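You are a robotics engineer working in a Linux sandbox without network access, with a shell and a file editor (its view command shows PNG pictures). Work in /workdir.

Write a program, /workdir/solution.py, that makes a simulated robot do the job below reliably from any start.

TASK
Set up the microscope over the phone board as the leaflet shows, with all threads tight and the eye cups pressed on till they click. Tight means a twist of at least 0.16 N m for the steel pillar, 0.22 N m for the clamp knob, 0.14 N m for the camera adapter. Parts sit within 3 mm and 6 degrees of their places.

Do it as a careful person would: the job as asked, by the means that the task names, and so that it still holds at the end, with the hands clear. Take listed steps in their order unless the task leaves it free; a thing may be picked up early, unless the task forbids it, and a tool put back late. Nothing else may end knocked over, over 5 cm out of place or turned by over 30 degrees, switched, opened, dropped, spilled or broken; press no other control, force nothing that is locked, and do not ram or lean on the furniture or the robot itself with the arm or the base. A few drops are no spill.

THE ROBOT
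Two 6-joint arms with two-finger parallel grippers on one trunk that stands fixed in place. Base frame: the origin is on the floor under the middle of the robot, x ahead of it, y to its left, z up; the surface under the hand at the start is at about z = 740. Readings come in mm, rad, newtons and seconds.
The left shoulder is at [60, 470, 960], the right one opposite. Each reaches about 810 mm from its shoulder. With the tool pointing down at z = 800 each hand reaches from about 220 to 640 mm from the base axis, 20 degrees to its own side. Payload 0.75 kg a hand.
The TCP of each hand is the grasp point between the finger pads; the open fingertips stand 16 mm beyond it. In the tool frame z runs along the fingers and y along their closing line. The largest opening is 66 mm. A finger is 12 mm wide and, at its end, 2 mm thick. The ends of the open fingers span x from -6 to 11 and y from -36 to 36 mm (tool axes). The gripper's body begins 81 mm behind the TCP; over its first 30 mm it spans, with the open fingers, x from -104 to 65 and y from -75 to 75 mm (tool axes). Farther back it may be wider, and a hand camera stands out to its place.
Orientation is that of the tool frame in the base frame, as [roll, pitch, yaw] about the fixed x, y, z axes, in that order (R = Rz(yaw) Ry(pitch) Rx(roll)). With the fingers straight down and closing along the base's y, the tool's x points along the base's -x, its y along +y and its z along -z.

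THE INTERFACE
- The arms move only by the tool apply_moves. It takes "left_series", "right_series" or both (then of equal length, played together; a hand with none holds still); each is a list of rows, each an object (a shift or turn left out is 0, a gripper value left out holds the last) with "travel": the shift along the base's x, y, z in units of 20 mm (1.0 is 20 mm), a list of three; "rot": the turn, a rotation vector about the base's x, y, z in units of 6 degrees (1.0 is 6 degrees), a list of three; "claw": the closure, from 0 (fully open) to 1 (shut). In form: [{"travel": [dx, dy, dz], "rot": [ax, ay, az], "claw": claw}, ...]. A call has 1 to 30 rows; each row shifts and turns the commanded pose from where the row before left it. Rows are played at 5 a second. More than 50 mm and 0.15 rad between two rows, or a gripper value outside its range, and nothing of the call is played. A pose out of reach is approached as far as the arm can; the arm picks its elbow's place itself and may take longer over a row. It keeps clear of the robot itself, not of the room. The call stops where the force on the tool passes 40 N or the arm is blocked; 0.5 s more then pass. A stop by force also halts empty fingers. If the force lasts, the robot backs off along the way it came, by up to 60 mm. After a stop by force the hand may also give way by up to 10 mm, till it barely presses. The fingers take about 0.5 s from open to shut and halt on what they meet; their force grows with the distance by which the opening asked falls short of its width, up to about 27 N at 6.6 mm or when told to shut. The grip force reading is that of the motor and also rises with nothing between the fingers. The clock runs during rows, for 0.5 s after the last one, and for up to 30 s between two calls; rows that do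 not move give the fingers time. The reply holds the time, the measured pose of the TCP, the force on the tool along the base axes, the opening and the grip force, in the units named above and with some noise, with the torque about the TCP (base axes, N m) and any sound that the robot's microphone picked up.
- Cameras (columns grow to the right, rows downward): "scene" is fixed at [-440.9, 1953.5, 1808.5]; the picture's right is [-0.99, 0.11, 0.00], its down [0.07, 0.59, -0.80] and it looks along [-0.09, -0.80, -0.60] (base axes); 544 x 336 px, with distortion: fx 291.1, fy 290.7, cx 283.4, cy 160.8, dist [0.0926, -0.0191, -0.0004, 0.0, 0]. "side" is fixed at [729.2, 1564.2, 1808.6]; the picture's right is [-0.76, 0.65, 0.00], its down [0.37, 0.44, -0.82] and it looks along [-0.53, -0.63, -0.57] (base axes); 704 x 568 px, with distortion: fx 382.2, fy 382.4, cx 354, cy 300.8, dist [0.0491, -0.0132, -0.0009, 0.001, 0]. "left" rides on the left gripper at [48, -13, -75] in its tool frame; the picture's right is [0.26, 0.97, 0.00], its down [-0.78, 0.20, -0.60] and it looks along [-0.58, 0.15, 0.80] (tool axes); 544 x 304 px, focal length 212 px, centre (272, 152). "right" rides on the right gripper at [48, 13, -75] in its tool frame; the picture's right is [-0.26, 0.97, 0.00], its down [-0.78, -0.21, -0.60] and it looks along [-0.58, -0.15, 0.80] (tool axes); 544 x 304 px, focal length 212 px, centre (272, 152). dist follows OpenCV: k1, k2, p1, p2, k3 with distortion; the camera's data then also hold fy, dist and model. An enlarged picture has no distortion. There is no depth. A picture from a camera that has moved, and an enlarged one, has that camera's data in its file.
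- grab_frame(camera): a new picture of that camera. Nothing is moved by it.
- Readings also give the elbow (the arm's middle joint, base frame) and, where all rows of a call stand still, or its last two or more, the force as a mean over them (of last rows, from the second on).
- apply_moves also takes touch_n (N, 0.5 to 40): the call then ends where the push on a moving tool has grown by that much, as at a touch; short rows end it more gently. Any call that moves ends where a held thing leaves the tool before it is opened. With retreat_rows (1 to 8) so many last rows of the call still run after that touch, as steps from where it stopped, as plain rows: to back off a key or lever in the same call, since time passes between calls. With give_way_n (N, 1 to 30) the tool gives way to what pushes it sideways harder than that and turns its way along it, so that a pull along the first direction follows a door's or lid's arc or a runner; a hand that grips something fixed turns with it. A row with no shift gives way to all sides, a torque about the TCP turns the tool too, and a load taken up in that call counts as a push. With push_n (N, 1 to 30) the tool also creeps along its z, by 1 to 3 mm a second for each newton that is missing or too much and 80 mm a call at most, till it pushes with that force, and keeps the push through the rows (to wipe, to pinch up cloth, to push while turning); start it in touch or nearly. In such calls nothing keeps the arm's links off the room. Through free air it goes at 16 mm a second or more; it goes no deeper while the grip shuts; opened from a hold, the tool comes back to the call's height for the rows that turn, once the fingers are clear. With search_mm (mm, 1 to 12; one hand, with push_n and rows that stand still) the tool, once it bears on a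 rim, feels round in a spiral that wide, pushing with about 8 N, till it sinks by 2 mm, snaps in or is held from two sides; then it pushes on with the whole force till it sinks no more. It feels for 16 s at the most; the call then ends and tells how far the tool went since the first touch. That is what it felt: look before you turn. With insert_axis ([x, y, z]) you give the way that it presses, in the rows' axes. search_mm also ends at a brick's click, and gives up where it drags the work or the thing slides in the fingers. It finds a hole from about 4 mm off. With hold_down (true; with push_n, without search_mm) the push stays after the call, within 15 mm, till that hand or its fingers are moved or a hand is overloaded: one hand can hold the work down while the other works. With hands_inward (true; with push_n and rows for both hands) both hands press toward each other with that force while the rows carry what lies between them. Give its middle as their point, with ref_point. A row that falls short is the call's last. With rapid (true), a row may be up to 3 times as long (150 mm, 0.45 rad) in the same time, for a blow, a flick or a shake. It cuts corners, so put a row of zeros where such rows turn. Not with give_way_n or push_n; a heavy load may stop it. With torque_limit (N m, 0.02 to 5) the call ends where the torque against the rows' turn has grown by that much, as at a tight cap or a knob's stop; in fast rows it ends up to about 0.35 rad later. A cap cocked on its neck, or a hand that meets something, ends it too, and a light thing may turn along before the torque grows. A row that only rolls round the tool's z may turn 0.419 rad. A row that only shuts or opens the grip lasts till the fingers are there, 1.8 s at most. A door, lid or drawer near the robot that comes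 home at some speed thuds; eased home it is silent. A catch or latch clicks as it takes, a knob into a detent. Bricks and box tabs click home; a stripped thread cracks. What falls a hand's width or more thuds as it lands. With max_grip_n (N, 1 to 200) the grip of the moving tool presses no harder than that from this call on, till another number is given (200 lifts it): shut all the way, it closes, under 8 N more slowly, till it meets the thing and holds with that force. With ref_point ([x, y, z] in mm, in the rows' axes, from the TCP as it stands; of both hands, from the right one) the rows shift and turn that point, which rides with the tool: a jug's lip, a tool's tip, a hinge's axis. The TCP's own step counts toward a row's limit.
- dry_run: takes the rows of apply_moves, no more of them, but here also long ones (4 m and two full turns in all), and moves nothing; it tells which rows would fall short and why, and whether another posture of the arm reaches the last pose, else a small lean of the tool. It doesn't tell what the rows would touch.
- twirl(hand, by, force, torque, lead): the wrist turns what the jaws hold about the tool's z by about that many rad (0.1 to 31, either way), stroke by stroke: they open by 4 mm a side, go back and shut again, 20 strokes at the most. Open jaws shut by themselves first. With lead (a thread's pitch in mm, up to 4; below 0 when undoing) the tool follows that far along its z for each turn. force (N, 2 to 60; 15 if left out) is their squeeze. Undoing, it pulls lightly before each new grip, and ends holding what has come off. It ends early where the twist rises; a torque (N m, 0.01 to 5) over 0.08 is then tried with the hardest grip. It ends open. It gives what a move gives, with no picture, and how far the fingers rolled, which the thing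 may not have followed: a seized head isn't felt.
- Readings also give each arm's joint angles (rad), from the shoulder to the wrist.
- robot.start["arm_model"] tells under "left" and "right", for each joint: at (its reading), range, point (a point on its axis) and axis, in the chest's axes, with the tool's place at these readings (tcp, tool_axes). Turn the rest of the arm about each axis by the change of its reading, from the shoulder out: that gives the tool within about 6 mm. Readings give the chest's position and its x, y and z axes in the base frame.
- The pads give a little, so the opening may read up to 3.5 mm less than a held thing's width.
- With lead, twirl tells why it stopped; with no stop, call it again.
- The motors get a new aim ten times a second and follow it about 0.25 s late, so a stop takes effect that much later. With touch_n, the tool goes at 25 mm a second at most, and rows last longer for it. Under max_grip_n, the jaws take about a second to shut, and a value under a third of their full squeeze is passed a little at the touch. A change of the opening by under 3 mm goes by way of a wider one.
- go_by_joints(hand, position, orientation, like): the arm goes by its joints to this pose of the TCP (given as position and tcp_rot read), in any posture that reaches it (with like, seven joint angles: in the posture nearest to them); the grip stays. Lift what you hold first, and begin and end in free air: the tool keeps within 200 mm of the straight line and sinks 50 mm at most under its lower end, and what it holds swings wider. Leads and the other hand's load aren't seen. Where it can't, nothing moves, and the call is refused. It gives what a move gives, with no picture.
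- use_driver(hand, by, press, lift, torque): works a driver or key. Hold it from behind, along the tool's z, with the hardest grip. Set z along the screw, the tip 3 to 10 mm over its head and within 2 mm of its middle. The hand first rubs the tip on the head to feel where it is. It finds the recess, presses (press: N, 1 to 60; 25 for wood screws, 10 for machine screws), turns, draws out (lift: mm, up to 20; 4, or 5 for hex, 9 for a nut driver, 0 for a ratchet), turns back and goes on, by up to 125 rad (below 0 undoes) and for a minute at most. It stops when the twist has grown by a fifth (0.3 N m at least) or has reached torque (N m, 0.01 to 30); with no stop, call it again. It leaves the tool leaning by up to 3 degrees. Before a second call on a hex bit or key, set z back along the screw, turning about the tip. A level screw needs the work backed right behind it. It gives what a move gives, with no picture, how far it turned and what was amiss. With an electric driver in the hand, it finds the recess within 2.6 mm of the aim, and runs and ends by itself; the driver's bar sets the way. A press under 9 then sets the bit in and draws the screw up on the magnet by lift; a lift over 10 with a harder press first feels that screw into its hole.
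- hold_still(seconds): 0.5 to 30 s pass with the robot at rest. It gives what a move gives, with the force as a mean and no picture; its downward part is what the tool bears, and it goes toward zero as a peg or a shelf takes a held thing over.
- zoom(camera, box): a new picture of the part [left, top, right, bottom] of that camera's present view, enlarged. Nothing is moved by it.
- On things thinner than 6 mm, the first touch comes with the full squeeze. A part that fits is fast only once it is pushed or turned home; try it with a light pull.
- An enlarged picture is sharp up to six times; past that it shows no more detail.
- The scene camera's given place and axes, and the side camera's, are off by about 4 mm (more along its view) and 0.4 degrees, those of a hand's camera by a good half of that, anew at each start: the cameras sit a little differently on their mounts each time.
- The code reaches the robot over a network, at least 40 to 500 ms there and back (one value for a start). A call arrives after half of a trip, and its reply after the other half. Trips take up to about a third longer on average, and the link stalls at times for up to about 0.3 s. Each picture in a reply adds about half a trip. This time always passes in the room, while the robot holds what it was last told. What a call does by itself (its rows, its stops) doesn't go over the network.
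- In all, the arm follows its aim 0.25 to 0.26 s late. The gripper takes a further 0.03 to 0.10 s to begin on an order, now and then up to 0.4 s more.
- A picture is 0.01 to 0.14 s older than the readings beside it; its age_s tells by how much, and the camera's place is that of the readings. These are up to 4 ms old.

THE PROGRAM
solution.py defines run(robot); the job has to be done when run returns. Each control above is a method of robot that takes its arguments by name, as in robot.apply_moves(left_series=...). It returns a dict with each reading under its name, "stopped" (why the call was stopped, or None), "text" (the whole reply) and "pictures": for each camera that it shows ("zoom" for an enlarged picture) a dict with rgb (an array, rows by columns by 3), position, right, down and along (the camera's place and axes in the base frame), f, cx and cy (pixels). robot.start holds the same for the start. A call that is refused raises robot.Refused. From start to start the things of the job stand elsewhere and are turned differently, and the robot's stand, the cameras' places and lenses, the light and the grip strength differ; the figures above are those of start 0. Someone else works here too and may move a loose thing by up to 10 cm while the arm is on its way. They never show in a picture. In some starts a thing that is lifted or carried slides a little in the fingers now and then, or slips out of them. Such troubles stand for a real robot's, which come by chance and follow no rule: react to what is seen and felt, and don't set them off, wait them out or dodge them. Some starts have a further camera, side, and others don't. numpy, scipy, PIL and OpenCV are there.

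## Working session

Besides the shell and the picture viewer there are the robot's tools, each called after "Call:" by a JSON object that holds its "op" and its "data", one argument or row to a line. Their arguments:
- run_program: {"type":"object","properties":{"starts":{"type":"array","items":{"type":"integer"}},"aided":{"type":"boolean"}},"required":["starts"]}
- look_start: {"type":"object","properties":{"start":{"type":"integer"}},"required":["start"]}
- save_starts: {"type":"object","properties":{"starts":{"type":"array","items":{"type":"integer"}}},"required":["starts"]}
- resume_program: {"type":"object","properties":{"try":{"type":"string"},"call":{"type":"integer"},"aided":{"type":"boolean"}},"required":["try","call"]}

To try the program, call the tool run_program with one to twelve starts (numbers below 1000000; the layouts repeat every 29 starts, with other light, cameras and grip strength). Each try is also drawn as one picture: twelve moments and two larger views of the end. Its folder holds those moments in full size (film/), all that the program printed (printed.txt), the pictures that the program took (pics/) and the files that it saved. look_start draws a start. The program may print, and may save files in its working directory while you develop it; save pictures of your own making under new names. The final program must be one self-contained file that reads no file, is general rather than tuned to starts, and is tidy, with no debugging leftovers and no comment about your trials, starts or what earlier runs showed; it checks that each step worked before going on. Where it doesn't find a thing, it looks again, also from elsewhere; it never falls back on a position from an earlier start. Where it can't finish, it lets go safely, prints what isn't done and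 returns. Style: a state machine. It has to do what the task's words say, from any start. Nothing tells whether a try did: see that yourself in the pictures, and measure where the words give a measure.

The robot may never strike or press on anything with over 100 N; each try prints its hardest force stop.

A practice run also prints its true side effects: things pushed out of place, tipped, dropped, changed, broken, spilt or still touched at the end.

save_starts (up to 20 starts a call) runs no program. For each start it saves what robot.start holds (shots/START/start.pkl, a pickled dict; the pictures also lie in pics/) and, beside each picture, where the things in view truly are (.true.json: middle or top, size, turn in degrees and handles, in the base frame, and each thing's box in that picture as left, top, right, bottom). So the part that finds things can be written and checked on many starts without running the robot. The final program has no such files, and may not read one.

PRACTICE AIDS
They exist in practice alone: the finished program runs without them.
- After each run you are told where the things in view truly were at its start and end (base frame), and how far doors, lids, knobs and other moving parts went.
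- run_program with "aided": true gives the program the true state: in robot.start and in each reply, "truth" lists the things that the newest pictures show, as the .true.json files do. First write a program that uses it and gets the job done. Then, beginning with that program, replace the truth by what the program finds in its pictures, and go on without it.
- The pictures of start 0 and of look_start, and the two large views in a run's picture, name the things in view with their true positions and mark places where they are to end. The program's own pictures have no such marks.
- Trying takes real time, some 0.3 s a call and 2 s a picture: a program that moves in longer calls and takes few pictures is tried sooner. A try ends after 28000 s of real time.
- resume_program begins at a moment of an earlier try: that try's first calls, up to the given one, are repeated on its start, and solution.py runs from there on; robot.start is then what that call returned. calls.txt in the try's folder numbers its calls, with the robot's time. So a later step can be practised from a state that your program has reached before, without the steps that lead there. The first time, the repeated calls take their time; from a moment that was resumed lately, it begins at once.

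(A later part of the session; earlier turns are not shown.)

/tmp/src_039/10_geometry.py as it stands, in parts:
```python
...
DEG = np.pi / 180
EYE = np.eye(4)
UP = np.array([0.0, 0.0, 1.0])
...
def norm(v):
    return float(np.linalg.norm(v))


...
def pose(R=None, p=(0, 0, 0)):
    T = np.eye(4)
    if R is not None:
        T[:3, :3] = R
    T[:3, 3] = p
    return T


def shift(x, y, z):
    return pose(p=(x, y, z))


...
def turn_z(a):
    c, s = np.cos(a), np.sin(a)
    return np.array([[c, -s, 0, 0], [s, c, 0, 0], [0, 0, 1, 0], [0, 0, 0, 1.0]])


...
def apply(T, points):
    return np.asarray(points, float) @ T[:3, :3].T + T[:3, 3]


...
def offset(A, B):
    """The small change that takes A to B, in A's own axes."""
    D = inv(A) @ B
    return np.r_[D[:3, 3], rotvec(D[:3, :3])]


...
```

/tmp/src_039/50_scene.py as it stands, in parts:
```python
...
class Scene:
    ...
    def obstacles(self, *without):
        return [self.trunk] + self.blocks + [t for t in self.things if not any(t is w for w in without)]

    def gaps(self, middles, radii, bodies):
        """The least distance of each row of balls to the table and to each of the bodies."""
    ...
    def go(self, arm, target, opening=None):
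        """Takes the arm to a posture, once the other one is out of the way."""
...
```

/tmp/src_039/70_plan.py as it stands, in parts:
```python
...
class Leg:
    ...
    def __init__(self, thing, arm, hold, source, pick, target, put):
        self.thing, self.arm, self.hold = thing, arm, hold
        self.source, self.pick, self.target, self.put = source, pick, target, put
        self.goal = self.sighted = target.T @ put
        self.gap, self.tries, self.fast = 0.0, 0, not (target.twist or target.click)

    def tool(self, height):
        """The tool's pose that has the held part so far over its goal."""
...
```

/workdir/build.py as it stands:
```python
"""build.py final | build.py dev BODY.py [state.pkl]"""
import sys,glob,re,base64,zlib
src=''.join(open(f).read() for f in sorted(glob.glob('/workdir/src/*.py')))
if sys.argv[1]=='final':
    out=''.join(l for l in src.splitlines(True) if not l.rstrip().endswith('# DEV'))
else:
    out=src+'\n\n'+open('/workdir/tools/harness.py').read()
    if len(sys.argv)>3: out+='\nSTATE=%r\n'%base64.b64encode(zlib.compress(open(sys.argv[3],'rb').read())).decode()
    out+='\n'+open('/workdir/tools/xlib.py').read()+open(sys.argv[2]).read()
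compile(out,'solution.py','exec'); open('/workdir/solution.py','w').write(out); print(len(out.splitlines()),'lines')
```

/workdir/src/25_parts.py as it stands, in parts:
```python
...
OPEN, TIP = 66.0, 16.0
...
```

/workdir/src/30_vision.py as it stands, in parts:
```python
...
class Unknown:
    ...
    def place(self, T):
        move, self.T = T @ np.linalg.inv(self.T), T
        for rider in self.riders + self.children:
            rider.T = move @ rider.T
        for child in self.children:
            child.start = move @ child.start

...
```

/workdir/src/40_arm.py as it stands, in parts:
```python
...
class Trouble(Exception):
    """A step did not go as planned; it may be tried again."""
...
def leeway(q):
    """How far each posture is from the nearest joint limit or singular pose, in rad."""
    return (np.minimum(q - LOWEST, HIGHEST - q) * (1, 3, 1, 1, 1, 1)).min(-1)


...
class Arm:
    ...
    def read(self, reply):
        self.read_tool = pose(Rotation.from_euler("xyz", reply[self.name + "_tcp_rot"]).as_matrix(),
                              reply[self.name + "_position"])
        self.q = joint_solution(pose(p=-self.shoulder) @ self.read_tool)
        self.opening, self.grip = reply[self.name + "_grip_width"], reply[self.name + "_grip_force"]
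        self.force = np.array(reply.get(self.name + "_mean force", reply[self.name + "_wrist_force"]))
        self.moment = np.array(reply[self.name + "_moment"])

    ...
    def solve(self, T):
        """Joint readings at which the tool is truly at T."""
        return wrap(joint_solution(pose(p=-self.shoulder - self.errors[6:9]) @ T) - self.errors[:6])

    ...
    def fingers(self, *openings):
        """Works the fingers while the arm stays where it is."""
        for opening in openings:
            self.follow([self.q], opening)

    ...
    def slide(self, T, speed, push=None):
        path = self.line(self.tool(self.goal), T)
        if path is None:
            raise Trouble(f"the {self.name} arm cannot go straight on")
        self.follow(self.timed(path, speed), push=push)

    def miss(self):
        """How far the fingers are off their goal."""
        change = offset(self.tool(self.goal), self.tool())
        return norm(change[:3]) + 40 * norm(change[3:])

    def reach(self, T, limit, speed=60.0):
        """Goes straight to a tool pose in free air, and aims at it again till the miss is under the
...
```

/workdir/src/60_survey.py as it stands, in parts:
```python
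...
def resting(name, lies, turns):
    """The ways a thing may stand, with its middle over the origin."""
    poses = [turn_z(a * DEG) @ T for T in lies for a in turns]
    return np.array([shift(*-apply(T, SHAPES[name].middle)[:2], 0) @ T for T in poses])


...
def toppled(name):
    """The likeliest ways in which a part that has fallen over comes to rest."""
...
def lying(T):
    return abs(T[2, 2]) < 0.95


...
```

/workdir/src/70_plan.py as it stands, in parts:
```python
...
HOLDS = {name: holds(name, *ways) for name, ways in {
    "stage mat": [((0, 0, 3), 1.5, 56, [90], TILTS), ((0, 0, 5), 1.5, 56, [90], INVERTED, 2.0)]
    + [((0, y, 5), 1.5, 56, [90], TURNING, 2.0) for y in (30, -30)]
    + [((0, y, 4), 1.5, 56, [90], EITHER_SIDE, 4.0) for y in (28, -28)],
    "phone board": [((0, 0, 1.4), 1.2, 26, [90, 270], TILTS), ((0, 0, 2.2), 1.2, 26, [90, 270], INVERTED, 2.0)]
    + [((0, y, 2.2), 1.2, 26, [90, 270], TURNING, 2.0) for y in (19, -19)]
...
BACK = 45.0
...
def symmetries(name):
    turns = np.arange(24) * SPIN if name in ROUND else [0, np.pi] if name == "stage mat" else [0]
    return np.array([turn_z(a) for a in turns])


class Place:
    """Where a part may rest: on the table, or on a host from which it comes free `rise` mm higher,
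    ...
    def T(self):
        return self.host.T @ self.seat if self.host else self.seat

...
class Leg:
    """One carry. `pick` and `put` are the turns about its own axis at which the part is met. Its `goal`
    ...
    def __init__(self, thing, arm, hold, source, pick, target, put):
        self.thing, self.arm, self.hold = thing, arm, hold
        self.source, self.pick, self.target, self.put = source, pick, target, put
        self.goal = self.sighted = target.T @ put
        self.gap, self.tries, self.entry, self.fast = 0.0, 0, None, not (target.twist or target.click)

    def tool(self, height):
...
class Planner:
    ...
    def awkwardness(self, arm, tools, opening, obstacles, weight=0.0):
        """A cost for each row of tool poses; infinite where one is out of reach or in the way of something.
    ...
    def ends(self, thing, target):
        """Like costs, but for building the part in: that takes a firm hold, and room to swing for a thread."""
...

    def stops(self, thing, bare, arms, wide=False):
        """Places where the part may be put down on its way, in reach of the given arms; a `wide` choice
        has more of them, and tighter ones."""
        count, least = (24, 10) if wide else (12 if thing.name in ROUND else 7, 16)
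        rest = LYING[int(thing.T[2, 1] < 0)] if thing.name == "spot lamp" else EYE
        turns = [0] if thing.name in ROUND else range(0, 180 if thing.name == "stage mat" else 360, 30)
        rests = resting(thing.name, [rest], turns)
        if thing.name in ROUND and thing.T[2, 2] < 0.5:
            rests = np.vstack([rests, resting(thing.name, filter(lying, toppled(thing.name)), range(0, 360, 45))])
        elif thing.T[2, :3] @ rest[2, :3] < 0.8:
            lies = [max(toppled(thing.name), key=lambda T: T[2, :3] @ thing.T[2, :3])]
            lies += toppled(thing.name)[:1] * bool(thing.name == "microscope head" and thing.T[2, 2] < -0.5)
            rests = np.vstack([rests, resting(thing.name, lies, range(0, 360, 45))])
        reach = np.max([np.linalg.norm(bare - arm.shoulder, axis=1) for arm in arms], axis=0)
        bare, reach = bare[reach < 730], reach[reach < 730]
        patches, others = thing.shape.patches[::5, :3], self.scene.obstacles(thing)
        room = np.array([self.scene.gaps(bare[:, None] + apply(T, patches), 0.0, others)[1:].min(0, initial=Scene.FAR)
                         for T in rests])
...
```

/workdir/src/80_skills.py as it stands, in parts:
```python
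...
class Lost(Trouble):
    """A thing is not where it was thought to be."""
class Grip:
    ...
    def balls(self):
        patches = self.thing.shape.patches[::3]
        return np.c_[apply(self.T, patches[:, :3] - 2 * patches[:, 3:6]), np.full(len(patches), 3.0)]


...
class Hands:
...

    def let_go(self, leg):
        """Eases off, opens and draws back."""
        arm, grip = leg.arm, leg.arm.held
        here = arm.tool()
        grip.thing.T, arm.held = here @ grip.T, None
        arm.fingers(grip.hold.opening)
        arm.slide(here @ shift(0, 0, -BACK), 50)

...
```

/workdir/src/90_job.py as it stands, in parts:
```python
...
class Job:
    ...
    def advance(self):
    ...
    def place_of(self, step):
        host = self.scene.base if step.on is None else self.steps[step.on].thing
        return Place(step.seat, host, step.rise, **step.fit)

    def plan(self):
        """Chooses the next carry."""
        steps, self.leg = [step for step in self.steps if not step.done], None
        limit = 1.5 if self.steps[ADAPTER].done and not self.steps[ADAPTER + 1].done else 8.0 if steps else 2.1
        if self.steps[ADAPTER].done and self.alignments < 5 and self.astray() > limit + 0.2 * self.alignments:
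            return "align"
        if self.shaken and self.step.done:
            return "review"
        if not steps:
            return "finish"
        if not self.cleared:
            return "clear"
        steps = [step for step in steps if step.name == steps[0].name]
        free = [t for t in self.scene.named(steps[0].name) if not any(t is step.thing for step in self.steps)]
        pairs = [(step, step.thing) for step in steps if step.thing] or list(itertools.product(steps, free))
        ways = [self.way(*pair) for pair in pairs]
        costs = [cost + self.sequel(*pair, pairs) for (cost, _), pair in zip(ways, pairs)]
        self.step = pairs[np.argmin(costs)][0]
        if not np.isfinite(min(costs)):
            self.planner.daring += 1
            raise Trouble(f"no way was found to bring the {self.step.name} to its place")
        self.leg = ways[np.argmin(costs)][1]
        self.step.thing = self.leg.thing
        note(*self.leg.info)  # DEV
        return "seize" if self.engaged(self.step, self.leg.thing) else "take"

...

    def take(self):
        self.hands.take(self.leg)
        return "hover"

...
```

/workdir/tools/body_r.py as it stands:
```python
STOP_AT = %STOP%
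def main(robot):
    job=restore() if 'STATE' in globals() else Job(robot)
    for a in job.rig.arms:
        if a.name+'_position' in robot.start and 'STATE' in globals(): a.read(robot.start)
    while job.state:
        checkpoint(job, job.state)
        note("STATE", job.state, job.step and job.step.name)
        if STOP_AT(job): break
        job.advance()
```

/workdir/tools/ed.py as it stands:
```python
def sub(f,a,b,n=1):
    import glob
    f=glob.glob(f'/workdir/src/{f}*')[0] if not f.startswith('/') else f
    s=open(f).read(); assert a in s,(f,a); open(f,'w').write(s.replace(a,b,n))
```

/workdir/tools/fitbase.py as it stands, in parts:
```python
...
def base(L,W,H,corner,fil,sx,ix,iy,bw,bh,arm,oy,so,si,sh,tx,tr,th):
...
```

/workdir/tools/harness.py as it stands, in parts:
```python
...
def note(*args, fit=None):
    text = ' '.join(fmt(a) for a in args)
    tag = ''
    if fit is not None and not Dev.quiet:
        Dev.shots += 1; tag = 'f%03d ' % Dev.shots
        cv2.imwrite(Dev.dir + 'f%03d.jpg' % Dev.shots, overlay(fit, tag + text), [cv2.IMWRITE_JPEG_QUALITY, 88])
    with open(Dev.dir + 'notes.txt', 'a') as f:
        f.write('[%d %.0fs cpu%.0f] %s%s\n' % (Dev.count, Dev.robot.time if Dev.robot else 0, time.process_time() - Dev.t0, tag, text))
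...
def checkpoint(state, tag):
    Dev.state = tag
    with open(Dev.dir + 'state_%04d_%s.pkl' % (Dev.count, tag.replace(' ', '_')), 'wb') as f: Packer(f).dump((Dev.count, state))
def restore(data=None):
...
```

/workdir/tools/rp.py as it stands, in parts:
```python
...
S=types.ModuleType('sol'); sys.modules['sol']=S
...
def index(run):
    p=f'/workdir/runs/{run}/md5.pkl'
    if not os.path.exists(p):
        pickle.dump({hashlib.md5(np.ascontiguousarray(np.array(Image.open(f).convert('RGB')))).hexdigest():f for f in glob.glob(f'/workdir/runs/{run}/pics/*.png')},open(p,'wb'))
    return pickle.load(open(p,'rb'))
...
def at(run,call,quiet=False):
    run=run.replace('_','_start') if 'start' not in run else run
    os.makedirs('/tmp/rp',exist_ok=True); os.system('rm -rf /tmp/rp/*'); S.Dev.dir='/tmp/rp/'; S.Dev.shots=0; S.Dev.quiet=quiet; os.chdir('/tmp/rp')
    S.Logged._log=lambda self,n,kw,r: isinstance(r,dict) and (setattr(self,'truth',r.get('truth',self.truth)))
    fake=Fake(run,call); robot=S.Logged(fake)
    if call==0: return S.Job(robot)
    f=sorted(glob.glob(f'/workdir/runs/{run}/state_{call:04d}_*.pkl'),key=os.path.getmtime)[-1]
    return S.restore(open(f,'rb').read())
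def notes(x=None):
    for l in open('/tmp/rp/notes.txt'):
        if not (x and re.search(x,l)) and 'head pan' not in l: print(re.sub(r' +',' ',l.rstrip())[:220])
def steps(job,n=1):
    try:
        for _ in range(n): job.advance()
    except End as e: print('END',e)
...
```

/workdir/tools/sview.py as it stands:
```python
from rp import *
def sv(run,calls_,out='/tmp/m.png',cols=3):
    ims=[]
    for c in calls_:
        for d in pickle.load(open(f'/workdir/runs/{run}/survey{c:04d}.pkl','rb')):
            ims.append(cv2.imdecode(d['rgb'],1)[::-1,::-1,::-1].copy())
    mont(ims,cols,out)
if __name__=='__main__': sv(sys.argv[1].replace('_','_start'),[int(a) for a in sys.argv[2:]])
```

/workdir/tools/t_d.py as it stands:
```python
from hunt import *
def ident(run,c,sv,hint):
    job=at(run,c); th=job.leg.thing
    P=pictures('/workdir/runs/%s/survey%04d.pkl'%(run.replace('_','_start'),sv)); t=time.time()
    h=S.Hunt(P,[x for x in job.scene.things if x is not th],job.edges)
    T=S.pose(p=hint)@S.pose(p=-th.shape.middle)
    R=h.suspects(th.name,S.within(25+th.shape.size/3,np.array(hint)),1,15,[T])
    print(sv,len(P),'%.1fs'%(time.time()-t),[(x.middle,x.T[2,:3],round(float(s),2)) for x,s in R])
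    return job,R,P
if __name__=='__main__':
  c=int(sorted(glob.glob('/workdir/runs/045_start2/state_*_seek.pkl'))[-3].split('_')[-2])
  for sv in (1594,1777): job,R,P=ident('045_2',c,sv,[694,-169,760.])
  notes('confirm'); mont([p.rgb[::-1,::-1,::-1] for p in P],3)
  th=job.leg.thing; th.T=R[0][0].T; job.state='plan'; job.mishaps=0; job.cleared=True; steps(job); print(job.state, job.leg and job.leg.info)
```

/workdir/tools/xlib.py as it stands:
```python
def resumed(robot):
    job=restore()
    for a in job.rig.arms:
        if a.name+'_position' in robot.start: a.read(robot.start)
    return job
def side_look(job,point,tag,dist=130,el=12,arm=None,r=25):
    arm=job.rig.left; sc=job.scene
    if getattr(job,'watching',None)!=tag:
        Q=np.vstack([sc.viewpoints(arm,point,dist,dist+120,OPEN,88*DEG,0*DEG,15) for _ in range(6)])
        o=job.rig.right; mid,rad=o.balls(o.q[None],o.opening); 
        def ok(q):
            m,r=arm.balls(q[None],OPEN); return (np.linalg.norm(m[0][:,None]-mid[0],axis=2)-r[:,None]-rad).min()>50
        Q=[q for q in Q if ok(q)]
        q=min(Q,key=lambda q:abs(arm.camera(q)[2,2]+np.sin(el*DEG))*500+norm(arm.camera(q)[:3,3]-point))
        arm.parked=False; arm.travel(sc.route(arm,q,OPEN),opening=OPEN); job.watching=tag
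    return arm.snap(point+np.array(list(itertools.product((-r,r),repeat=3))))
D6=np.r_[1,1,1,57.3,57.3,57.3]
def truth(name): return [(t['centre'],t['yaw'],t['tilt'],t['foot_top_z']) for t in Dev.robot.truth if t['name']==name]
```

```bash
cd /workdir/tools; cat > t_f.py <<'E'
from hunt import *
from t_d import ident
def why(job,th):
    pl=job.planner; obs=job.scene.obstacles(th); out=[]
    for h,hold in enumerate(S.HOLDS[th.name]):
        for k,arm in enumerate(job.rig.arms):
            tools=th.T@S.symmetries(th.name)@hold.T
            for t in tools:
                q=arm.solve(np.array([t@S.shift(0,0,-45),t,S.shift(0,0,25)@t])); lee=S.leeway(q).min()
                if lee>-0.05:
                    g=job.scene.gaps(*arm.balls(q,hold.opening),obs).min(1)
                    out.append((g.min(),lee,h,hold.tilt,hold.point,arm.name,np.sort(g)[:3]))
    for o in sorted(out,key=lambda o:-o[0])[:5]: print('  ',*o)
c=int(sorted(glob.glob('/workdir/runs/045_start2/state_*_seek.pkl'))[-3].split('_')[-2])
job,R,P=ident('045_2',c,1777,[694,-169,760.]); th=job.leg.thing; th.T=R[0][0].T; why(job,th)
job=at('045_15',199); th=job.steps[0].thing; print(S.offset(job.scene.base.T,th.T)*S.D6); why(job,th)
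E
./py t_f.py 2>&1 | cut -c1-200; ./py sview.py 045_15 199
```

```text
1777 3 5.2s [(array([ 693.35, -170.05,  758.93]), array([ 0.68, -0.02, -0.73]), 0.83)]
   7.273391005930588 0.27561589859424473 16 180 [ 0.  0. 11.] right [7.27 8.3  9.73]
   6.734486656657737 0.3179941834314681 16 180 [ 0.  0. 11.] right [6.73 7.07 7.4 ]
   6.050591428421466 0.26959895798118905 16 180 [ 0.  0. 11.] right [6.05 6.79 7.38]
   5.4984303875951355 0.28290991073214244 16 180 [ 0.  0. 11.] right [5.5  7.62 8.34]
   2.366733087546777 0.26530991395829706 16 180 [ 0.  0. 11.] right [2.37 5.33 7.08]
[  7.57  37.46  28.42  33.94  -0.79 173.47]
```

View /tmp/m.png

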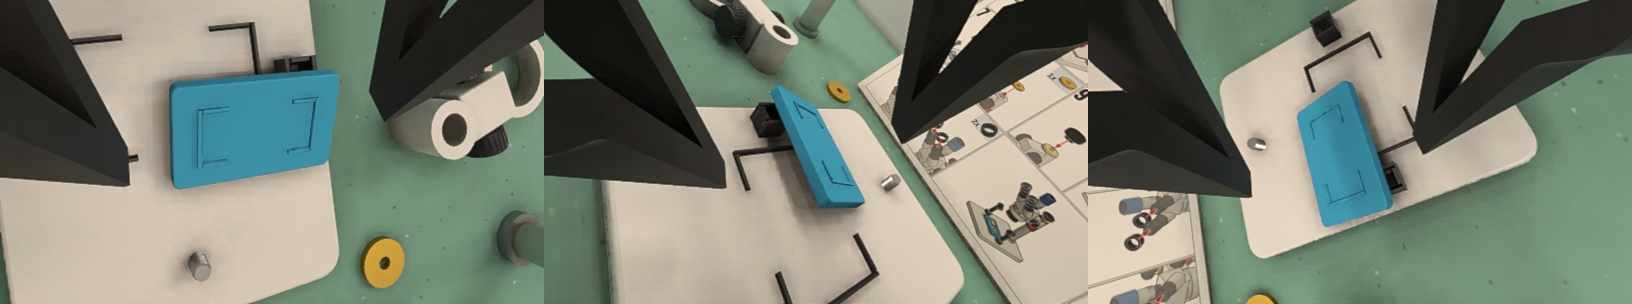

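```bash
cd /workdir; cat > /tmp/e.py <<'E'
from ed import sub
sub('70','''            rests = np.vstack([rests, resting(thing.name, filter(lying, toppled(thing.name)), range(0, 360, 45))])
''','''            rests = np.vstack([rests] + [resting(thing.name, [T], range(0, 360, 45) if lying(T) else [0])
                                         for T in toppled(thing.name)])
''')
sub('70','''    def stops(self, thing, bare, arms, wide=False):''','''    def shove(self, thing):
        """An arm and its tool poses, for pushing a part that cannot be gripped to a freer place with
        the shut fingers."""
        scene, obstacles, options = self.scene, self.scene.obstacles(thing), []
        points, normals = apply(thing.T, thing.shape.patches[:, :3]), thing.shape.patches[:, 3:6] @ thing.T[:3, :3].T
        for arm, angle in itertools.product(self.arms, range(0, 360, 20)):
            way = turn_z(angle * DEG)[:3, 0]
            room = scene.gaps(points[::3, None, None].swapaxes(0, 2)[0] + np.arange(0, 41, 5)[:, None, None] * way + 4 * UP, 0.0, obstacles)
            aside = abs(np.cross(points - thing.middle, way)[:, 2])
            spots = points[(normals @ way < -0.5) & (aside < thing.shape.size / 3)]
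            if not len(spots) or room.min() < min(room[:, 0].min(), 0) - 0.5:
                continue
            turns = scene.random.uniform((-np.pi, np.pi - 0.7, -np.pi), np.pi, (150, 3))
            starts = np.tile(EYE, (len(turns), 1, 1))
            starts[:, :3, :3] = Rotation.from_euler("ZYZ", turns).as_matrix()
            starts[:, :3, 3] = scene.random.choice(spots, len(turns)) - 14 * way
            starts = starts @ shift(-3.6, 0, 1.5 - TIP)
            tools = np.stack([starts @ shift(0, 0, -BACK)] + [pose(p=d * way) @ starts for d in range(0, 45, 11)], 1)
            costs = self.awkwardness(arm, tools, 0, obstacles)
            for k in (0, 1):
                costs[scene.gaps(*arm.balls(arm.solve(tools[:, k]), 0), [thing])[1:].min(0, initial=9) < 2] = np.inf
            ahead = thing.middle + 30 * way
            crowd = np.exp(-np.maximum(scene.gaps((points[::9] + 30 * way + 15 * UP)[:, None], 0.0, obstacles).min(0), 0) / 10).mean()
            options.append((costs.min() + 30 * crowd + abs(norm(ahead - arm.shoulder) - 520) / 15, arm, tools[costs.argmin()]))
            note("shove", arm.name, angle, costs.min(), 30 * crowd, options[-1][0])  # DEV
        cost, arm, tools = min(options, key=lambda option: option[0], default=(np.inf, None, None))
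        if not np.isfinite(cost):
            raise Trouble(f"the {thing.name} can neither be gripped nor pushed")
        return arm, tools

    def stops(self, thing, bare, arms, wide=False):''')
sub('70','scene.gaps(points[::3, None, None].swapaxes(0, 2)[0] + np.arange(0, 41, 5)[:, None, None] * way + 4 * UP, 0.0, obstacles)','scene.gaps(points[::3] + np.arange(0, 31, 5)[:, None, None] * way + 4 * UP, 0.0, obstacles)')
sub('80','''    def let_go(self, leg):''','''    def shove(self, arm, tools):
        """Pushes along these poses with the shut fingers, for as long as that goes easily."""
        self.scene.go(arm, arm.solve(tools[0]), 0)
        arm.reach(tools[1], 2.0, 30)
        for tool in tools[2:]:
            arm.slide(tool, 15)
            note("pushed", (arm.tool() - tool)[:3, 3], arm.force)  # DEV
            if arm.miss() > 5:
                break
        arm.slide(pose(p=(tools[1] - tools[2])[:3, 3] / 2) @ arm.tool() @ shift(0, 0, -BACK), 40)

    def let_go(self, leg):''')
sub('90','''        self.step = pairs[np.argmin(costs)][0]
        if not np.isfinite(min(costs)):
            self.planner.daring += 1
            raise Trouble''','''        self.step, thing = pairs[np.argmin(costs)]
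        if not np.isfinite(min(costs)):
            self.planner.daring += 1
            if self.planner.daring < 3:
                return "plan"
            if not thing.host and np.isfinite(self.planner.ends(thing, self.place_of(self.step)).min()):
                self.step.thing = thing
                return "shove"
            raise Trouble''')
sub('90','''    def take(self):
''','''    def shove(self):
        thing = self.step.thing
        try:
            arm, tools = self.planner.shove(thing)
        except Trouble as trouble:
            self.state = "plan"
            raise trouble
        self.leg = Leg(thing, arm, HOLDS[thing.name][0], Place(thing.T), EYE, Place(thing.T), EYE)
        self.hands.shove(arm, tools)
        self.planner.daring = 0
        raise Lost(f"the {thing.name} could not be gripped and was pushed aside")

    def take(self):
''')
E
tools/py /tmp/e.py; cat > tools/t_g.py <<'E'
from hunt import *
from t_d import ident
job=at('045_15',199); job.state='plan'; job.mishaps=0; job.planner.daring=0
for _ in range(4): t=time.time(); steps(job); print(job.state,job.planner.daring,time.time()-t)
notes()
c=int(sorted(glob.glob('/workdir/runs/045_start2/state_*_seek.pkl'))[-3].split('_')[-2])
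job,R,P=ident('045_2',c,1777,[694,-169,760.]); th=job.leg.thing; th.T=R[0][0].T; job.state='plan'; job.mishaps=0; job.cleared=True; steps(job); print(job.state, job.leg and job.leg.info)
print(job.planner.shove(th)[1][:,:3,3]); notes('confirm|suspect')
E
cd tools; ./py t_g.py 2>&1 | cut -c1-200
```

```text
plan 1 0.015056848526000977
plan 2 0.014278173446655273
shove 3 0.020787954330444336
END call 202: apply_moves
shove 3 0.7277100086212158
[199 0s cpu0] shove right 0 0.24 2.35 13.76
[199 0s cpu0] shove right 20 0.26 2.49 14.27
[199 0s cpu0] shove right 40 0.14 2.72 14.53
[199 0s cpu0] shove right 60 0.20 2.86 14.65
[199 0s cpu0] shove right 80 0.21 3.07 14.59
[199 0s cpu0] shove right 100 0.37 3.51 14.71
[199 0s cpu0] shove right 120 2.06 4.15 16.44
[199 0s cpu0] shove right 140 0.95 5.02 15.54
[199 0s cpu0] shove right 160 0.86 5.69 15.47
[199 0s cpu0] shove right 240 inf 3.85 inf
[199 0s cpu0] shove right 260 2.95 3.42 14.60
[199 0s cpu0] shove right 280 5.61 3.05 17.39
[199 0s cpu1] shove right 300 0.86 2.69 12.90
[199 0s cpu1] shove right 320 0.88 2.51 13.41
[199 0s cpu1] shove right 340 0.46 2.44 13.55
[199 0s cpu1] shove left 0 0.78 2.35 17.16
[199 0s cpu1] shove left 20 0.52 2.49 16.48
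[199 0s cpu1] shove left 40 0.55 2.72 16.10
[199 0s cpu1] shove left 60 0.55 2.86 15.57
[199 0s cpu1] shove left 80 inf 3.07 inf
[199 0s cpu1] shove left 100 inf 3.51 inf
[199 0s cpu1] shove left 120 inf 4.15 inf
[199 0s cpu1] shove left 140 inf 5.02 inf
[199 0s cpu1] shove left 160 inf 5.69 inf
[199 0s cpu1] shove left 240 3.20 3.85 20.35
[199 0s cpu1] shove left 260 2.07 3.42 19.38
[199 0s cpu1] shove left 280 1.41 3.05 18.79
[199 0s cpu1] shove left 300 1.26 2.69 18.52
[199 0s cpu1] shove left 320 1.02 2.51 18.14
[199 0s cpu1] shove left 340 0.78 2.44 17.65
1777 3 5.1s [(array([ 693.35, -170.05,  758.93]), array([ 0.68, -0.02, -0.73]), 0.83)]
take ('plan', 'eye cup', 'right', 'tilt', 180, 'hold', np.int64(16), 'total', np.float64(38.78967093966731), 'pick', np.float64(4.000730108645228), 'put', np.float64(2.3359651556331245), 'stop', np.in
[[ 677.77 -215.63  813.93]
 [ 698.21 -202.85  775.93]
 [ 692.71 -193.32  775.93]
 [ 687.21 -183.79  775.93]
 [ 681.71 -174.27  775.93]
 [ 676.21 -164.74  775.93]]
[1885 0s cpu45] plan eye cup right tilt 180 hold 16 total 38.79 pick 4.00 put 2.34 stop 200 [ 462. -454. 756.]
[1885 0s cpu45] shove right 80 inf 5.61 inf
[1885 0s cpu45] shove right 100 2.35 2.54 19.37
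[1885 0s cpu45] shove right 120 1.92 1.54 17.28
[1885 0s cpu45] shove right 140 inf 1.37 inf
[1885 0s cpu45] shove right 160 inf 1.45 inf
[1885 0s cpu45] shove right 180 inf 1.35 inf
[1885 0s cpu45] shove right 200 inf 1.26 inf
[1885 0s cpu45] shove right 220 inf 1.29 inf
[1885 0s cpu45] shove right 240 inf 1.47 inf
[1885 0s cpu45] shove right 260 inf 2.29 inf
[1885 0s cpu45] shove right 280 4.92 4.87 23.26
[1885 0s cpu45] shove left 80 inf 5.61 inf
[1885 0s cpu45] shove left 100 inf 2.54 inf
[1885 0s cpu45] shove left 120 inf 1.54 inf
[1885 0s cpu45] shove left 140 inf 1.37 inf
[1885 0s cpu45] shove left 160 inf 1.45 inf
[1885 0s cpu45] shove left 180 inf 1.35 inf
[1885 0s cpu45] shove left 200 inf 1.26 inf
[1885 0s cpu45] shove left 220 inf 1.29 inf
[1885 0s cpu45] shove left 240 inf 1.47 inf
[1885 0s cpu45] shove left 260 inf 2.29 inf
[1885 0s cpu45] shove left 280 inf 4.87 inf
```

```bash
cd /workdir; cat > /tmp/e.py <<'E'
from ed import sub
import re
p='/workdir/src/70_plan.py'; s=open(p).read()
a=s.index('    def shove(self, thing):'); b=s.index('    def stops(self')
s=s[:a]+'''    def shove(self, thing):
        """A leg on which the shut fingers push a part that cannot be gripped to a freer, nearer place."""
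        scene, obstacles, options = self.scene, self.scene.obstacles(thing), []
        points = apply(thing.T, thing.shape.patches[::5, :3])
        for arm, angle in itertools.product(self.arms, range(0, 360, 20)):
            way = turn_z(angle * DEG)[:3, 0]
            room = scene.gaps(points + np.arange(0, 31, 5)[:, None, None] * way + 4 * UP, 0.0, obstacles)
            strokes = self.strokes(arm, thing, way)
            if len(strokes) and room.min() > min(room[:, 0].min(), 0) - 0.5:
                costs = self.awkwardness(arm, strokes, 0, obstacles)
                room = scene.gaps(points[:, None] + 30 * way + 15 * UP, 0.0, obstacles).min(0)
                remote = abs(norm(thing.middle + 30 * way - arm.shoulder) - 520)
                options.append((costs.min() + 30 * np.exp(-room / 10).mean() + remote / 15, arm, strokes[costs.argmin()]))
                note("shove", arm.name, angle, costs.min(), options[-1][0])  # DEV
        cost, arm, stroke = min(options, key=lambda option: option[0], default=(np.inf, None, None))
        if not np.isfinite(cost):
            raise Trouble(f"the {thing.name} can neither be gripped nor pushed")
        leg = Leg(thing, arm, HOLDS[thing.name][0], Place(thing.T), EYE, Place(thing.T), EYE)
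        leg.stroke = stroke
        return leg

    def strokes(self, arm, thing, way, count=150):
        """Rows of tool poses that come down clear behind a part and push it along a way."""
        points, normals = apply(thing.T, thing.shape.patches[:, :3]), thing.shape.patches[:, 3:6] @ thing.T[:3, :3].T
        central = abs(np.cross(points - thing.middle, way)[:, 2]) < thing.shape.size / 3
        starts, draw = np.tile(EYE, (count, 1, 1)), self.scene.random
        angles = draw.uniform((-np.pi, np.pi - 0.7, -np.pi), np.pi, (count, 3))
        starts[:, :3, :3] = Rotation.from_euler("ZYZ", angles).as_matrix()
        starts[:, :3, 3] = draw.choice(points[np.argsort(normals @ way - central)[:len(points) // 15]], count) - 14 * way
        starts = starts @ shift(-3.6, 0, 1.5 - TIP)
        tools = np.stack([starts @ shift(0, 0, -BACK)] + [pose(p=d * way) @ starts for d in range(0, 45, 11)], 1)
        gaps = [self.scene.gaps(*arm.balls(arm.solve(tools[:, k]), 0), [thing])[-1] for k in (0, 1)]
        return tools[np.min(gaps, axis=0) > 2]

'''+s[b:]
open(p,'w').write(s)
sub('70','''        self.gap, self.tries, self.entry, self.fast = 0.0, 0, None, not (target.twist or target.click)
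''','''        self.gap, self.tries, self.fast = 0.0, 0, not (target.twist or target.click)
        self.entry = self.stroke = None
''')
sub('80','''    def shove(self, arm, tools):
        """Pushes along these poses with the shut fingers, for as long as that goes easily."""
''','''    def shove(self, leg):
        """Pushes the part with the shut fingers, for as long as that goes easily."""
        arm, tools = leg.arm, leg.stroke
''')
sub('90','''                self.step.thing = thing
                return "shove"''','''                self.leg = self.planner.shove(thing)
                return "shove"''')
p='/workdir/src/90_job.py'; s=open(p).read()
a=s.index('    def shove(self):'); b=s.index('    def take(self')
s=s[:a]+'''    def shove(self):
        self.hands.shove(self.leg)
        self.planner.daring = 0
        raise Lost(f"the {self.leg.thing.name} could not be gripped and was pushed aside")

'''+s[b:]
open(p,'w').write(s)
E
tools/py /tmp/e.py; sed -i 's/p.__dict__.setdefault(.then., p)$/&\n        state.leg.__dict__.setdefault("entry", None)/' tools/harness.py; grep -n -B2 -A1 '"entry"' tools/harness.py; cd tools; sed -i '/^c=int/,$d' t_g.py; ./py t_g.py 2>&1 | cut -c1-200 | head -24; cd ..; cat tools/res.sh; ls runs/045_start15/state_019*
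```

```text
77-    if state.leg:
78-        for p in (state.leg.source, state.leg.target): p.__dict__.setdefault('over', p.rise + 16); p.__dict__.setdefault('then', p)
79:        state.leg.__dict__.setdefault("entry", None)
80-    for k, v in (('shaken', False),): state.__dict__.setdefault(k, v)
plan 1 0.016787052154541016
plan 2 0.016020536422729492
shove 3 0.5601258277893066
END call 202: apply_moves
shove 3 0.015137434005737305
[199 0s cpu0] shove right 0 0.26 13.92
[199 0s cpu0] shove right 20 0.25 14.19
[199 0s cpu0] shove right 40 0.18 14.50
[199 0s cpu0] shove right 60 0.21 14.70
[199 0s cpu0] shove right 80 0.30 14.93
[199 0s cpu0] shove right 100 0.46 15.09
[199 0s cpu0] shove right 120 2.12 16.86
[199 0s cpu0] shove right 240 inf inf
[199 0s cpu0] shove right 260 inf inf
[199 0s cpu0] shove right 280 1.19 12.57
[199 0s cpu0] shove right 300 0.92 12.82
[199 0s cpu0] shove right 320 1.43 13.94
[199 0s cpu0] shove right 340 0.45 13.64
[199 0s cpu0] shove left 0 0.94 17.46
[199 0s cpu0] shove left 20 0.86 16.76
[199 0s cpu0] shove left 40 0.75 16.24
[199 0s cpu0] shove left 60 inf inf
[199 0s cpu1] shove left 80 inf inf
[199 0s cpu1] shove left 100 inf inf
#!/bin/bash
# res.sh RUN CALL 'lambda job: ...' [body]
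f=$(ls -t /workdir/runs/$1/state_$(printf %04d $2)_*.pkl | head -1)
python3 - "$3" "${4:-/workdir/tools/body_r.py}" <<'PY'
import sys
open('/tmp/body.py','w').write(open(sys.argv[2]).read().replace('%STOP%',sys.argv[1]))
PY
cd /workdir; echo $f; python3 build.py dev /tmp/body.py $f
runs/045_start15/state_0199_clear.pkl
runs/045_start15/state_0199_finish.pkl
runs/045_start15/state_0199_give_up.pkl
runs/045_start15/state_0199_plan.pkl
```

```bash
cd /workdir; cat > /tmp/body_x.py <<'E'
STOP_AT = %STOP%
def main(robot):
    job=restore()
    for a in job.rig.arms:
        if a.name+'_position' in robot.start: a.read(robot.start)
    job.state='plan'; job.mishaps=0; job.planner.daring=0
    while job.state:
        checkpoint(job, job.state)
        note("STATE", job.state, job.step and job.step.name)
        if STOP_AT(job): break
        job.advance()
E
touch runs/045_start15/state_0199_plan.pkl; bash tools/res.sh 045_start15 199 'lambda j: j.steps[0].done' /tmp/body_x.py
```

```text
/workdir/runs/045_start15/state_0199_plan.pkl
3253 lines
```

Call:
{"op": "resume_program", "data": {
  "try": "045_start15",
  "call": 199,
  "aided": true
}}

```text
start 15: the program ran to its end; ended at 547 s after 91 calls; force stops 0; side effects: none; picture: runs/046_start15/film.png
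truly, at the start (base frame, mm): stage mat middle [340.0, 365.0, 745.0], turned 157.0 degrees; phone board middle [327.0, 248.0, 754.0], turned -89.0 degrees; red collar middle [447.0, 380.0, 752.0], turned 69.0 degrees; focus arm middle [536.0, 146.0, 760.0], turned -165.0 degrees; brass washer middle [638.0, 59.0, 742.0], turned 103.0 degrees; microscope head middle [586.0, -235.0, 804.0], turned -172.0 degrees; eyepiece middle [373.0, -224.0, 765.0], turned 42.0 degrees; eyepiece middle [290.0, -1.0, 765.0], turned -157.0 degrees; blue camera middle [483.0, -419.0, 767.0], turned -36.0 degrees; spot lamp middle [460.0, -525.0, 748.0], turned -167.0 degrees; spot lamp middle [603.0, -339.0, 748.0], turned 0.0 degrees; steel pillar middle [656.0, 185.0, 826.0], turned 30.0 degrees; clamp knob middle [556.0, 363.0, 751.0], turned 129.0 degrees; eye cup middle [367.0, 143.0, 748.0], turned -69.0 degrees; eye cup middle [370.0, -142.0, 748.0], turned 169.0 degrees; camera adapter middle [477.0, -216.0, 757.0], turned 166.0 degrees
truly, at the end (base frame, mm): stage mat middle [503.0, -65.0, 763.0], turned 90.0 degrees; phone board middle [327.0, 248.0, 754.0], turned -89.0 degrees; red collar middle [447.0, 380.0, 752.0], turned 69.0 degrees; focus arm middle [536.0, 146.0, 760.0], turned -165.0 degrees; brass washer middle [638.0, 59.0, 742.0], turned 103.0 degrees; microscope head middle [307.0, -168.0, 804.0], turned -31.0 degrees; eyepiece middle [373.0, -224.0, 765.0], turned 42.0 degrees; eyepiece middle [290.0, -1.0, 765.0], turned -157.0 degrees; blue camera middle [483.0, -419.0, 767.0], turned -36.0 degrees; spot lamp middle [460.0, -525.0, 748.0], turned -167.0 degrees; spot lamp middle [603.0, -339.0, 748.0], turned 0.0 degrees; steel pillar middle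 [656.0, 185.0, 826.0], turned 30.0 degrees; clamp knob middle [556.0, 363.0, 751.0], turned 129.0 degrees; eye cup middle [367.0, 143.0, 748.0], turned -69.0 degrees; eye cup middle [370.0, -142.0, 748.0], turned 169.0 degrees; camera adapter middle [477.0, -216.0, 757.0], turned 166.0 degrees
In the state 'shove': the stage mat could not be gripped and was pushed aside.
In the state 'shove': the stage mat could not be gripped and was pushed aside.
```

```bash
cd /workdir && ls && wc -l src/* && cat build.py && awk 'length>120 {print FILENAME": "FNR": "length}' src/* | wc -l
```

```text
build.py
leaflet_a.png
leaflet_b.png
pics
runs
shots
solution.py
src
start0
tools
   117 src/10_geometry.py
   255 src/20_shape.py
   162 src/25_parts.py
   406 src/30_vision.py
   287 src/40_arm.py
   153 src/50_scene.py
    82 src/55_calibration.py
   311 src/60_survey.py
   325 src/70_plan.py
   571 src/80_skills.py
   465 src/90_job.py
  3134 total
"""build.py final | build.py dev BODY.py [state.pkl]"""
import sys,glob,re,base64,zlib
src=''.join(open(f).read() for f in sorted(glob.glob('/workdir/src/*.py')))
if sys.argv[1]=='final':
    out=''.join(l for l in src.splitlines(True) if not l.rstrip().endswith('# DEV'))
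else:
    out=src+'\n\n'+open('/workdir/tools/harness.py').read()
    if len(sys.argv)>3: out+='\nSTATE=%r\n'%base64.b64encode(zlib.compress(open(sys.argv[3],'rb').read())).decode()
    out+='\n'+open('/workdir/tools/xlib.py').read()+open(sys.argv[2]).read()
compile(out,'solution.py','exec'); open('/workdir/solution.py','w').write(out); print(len(out.splitlines()),'lines')
24
```

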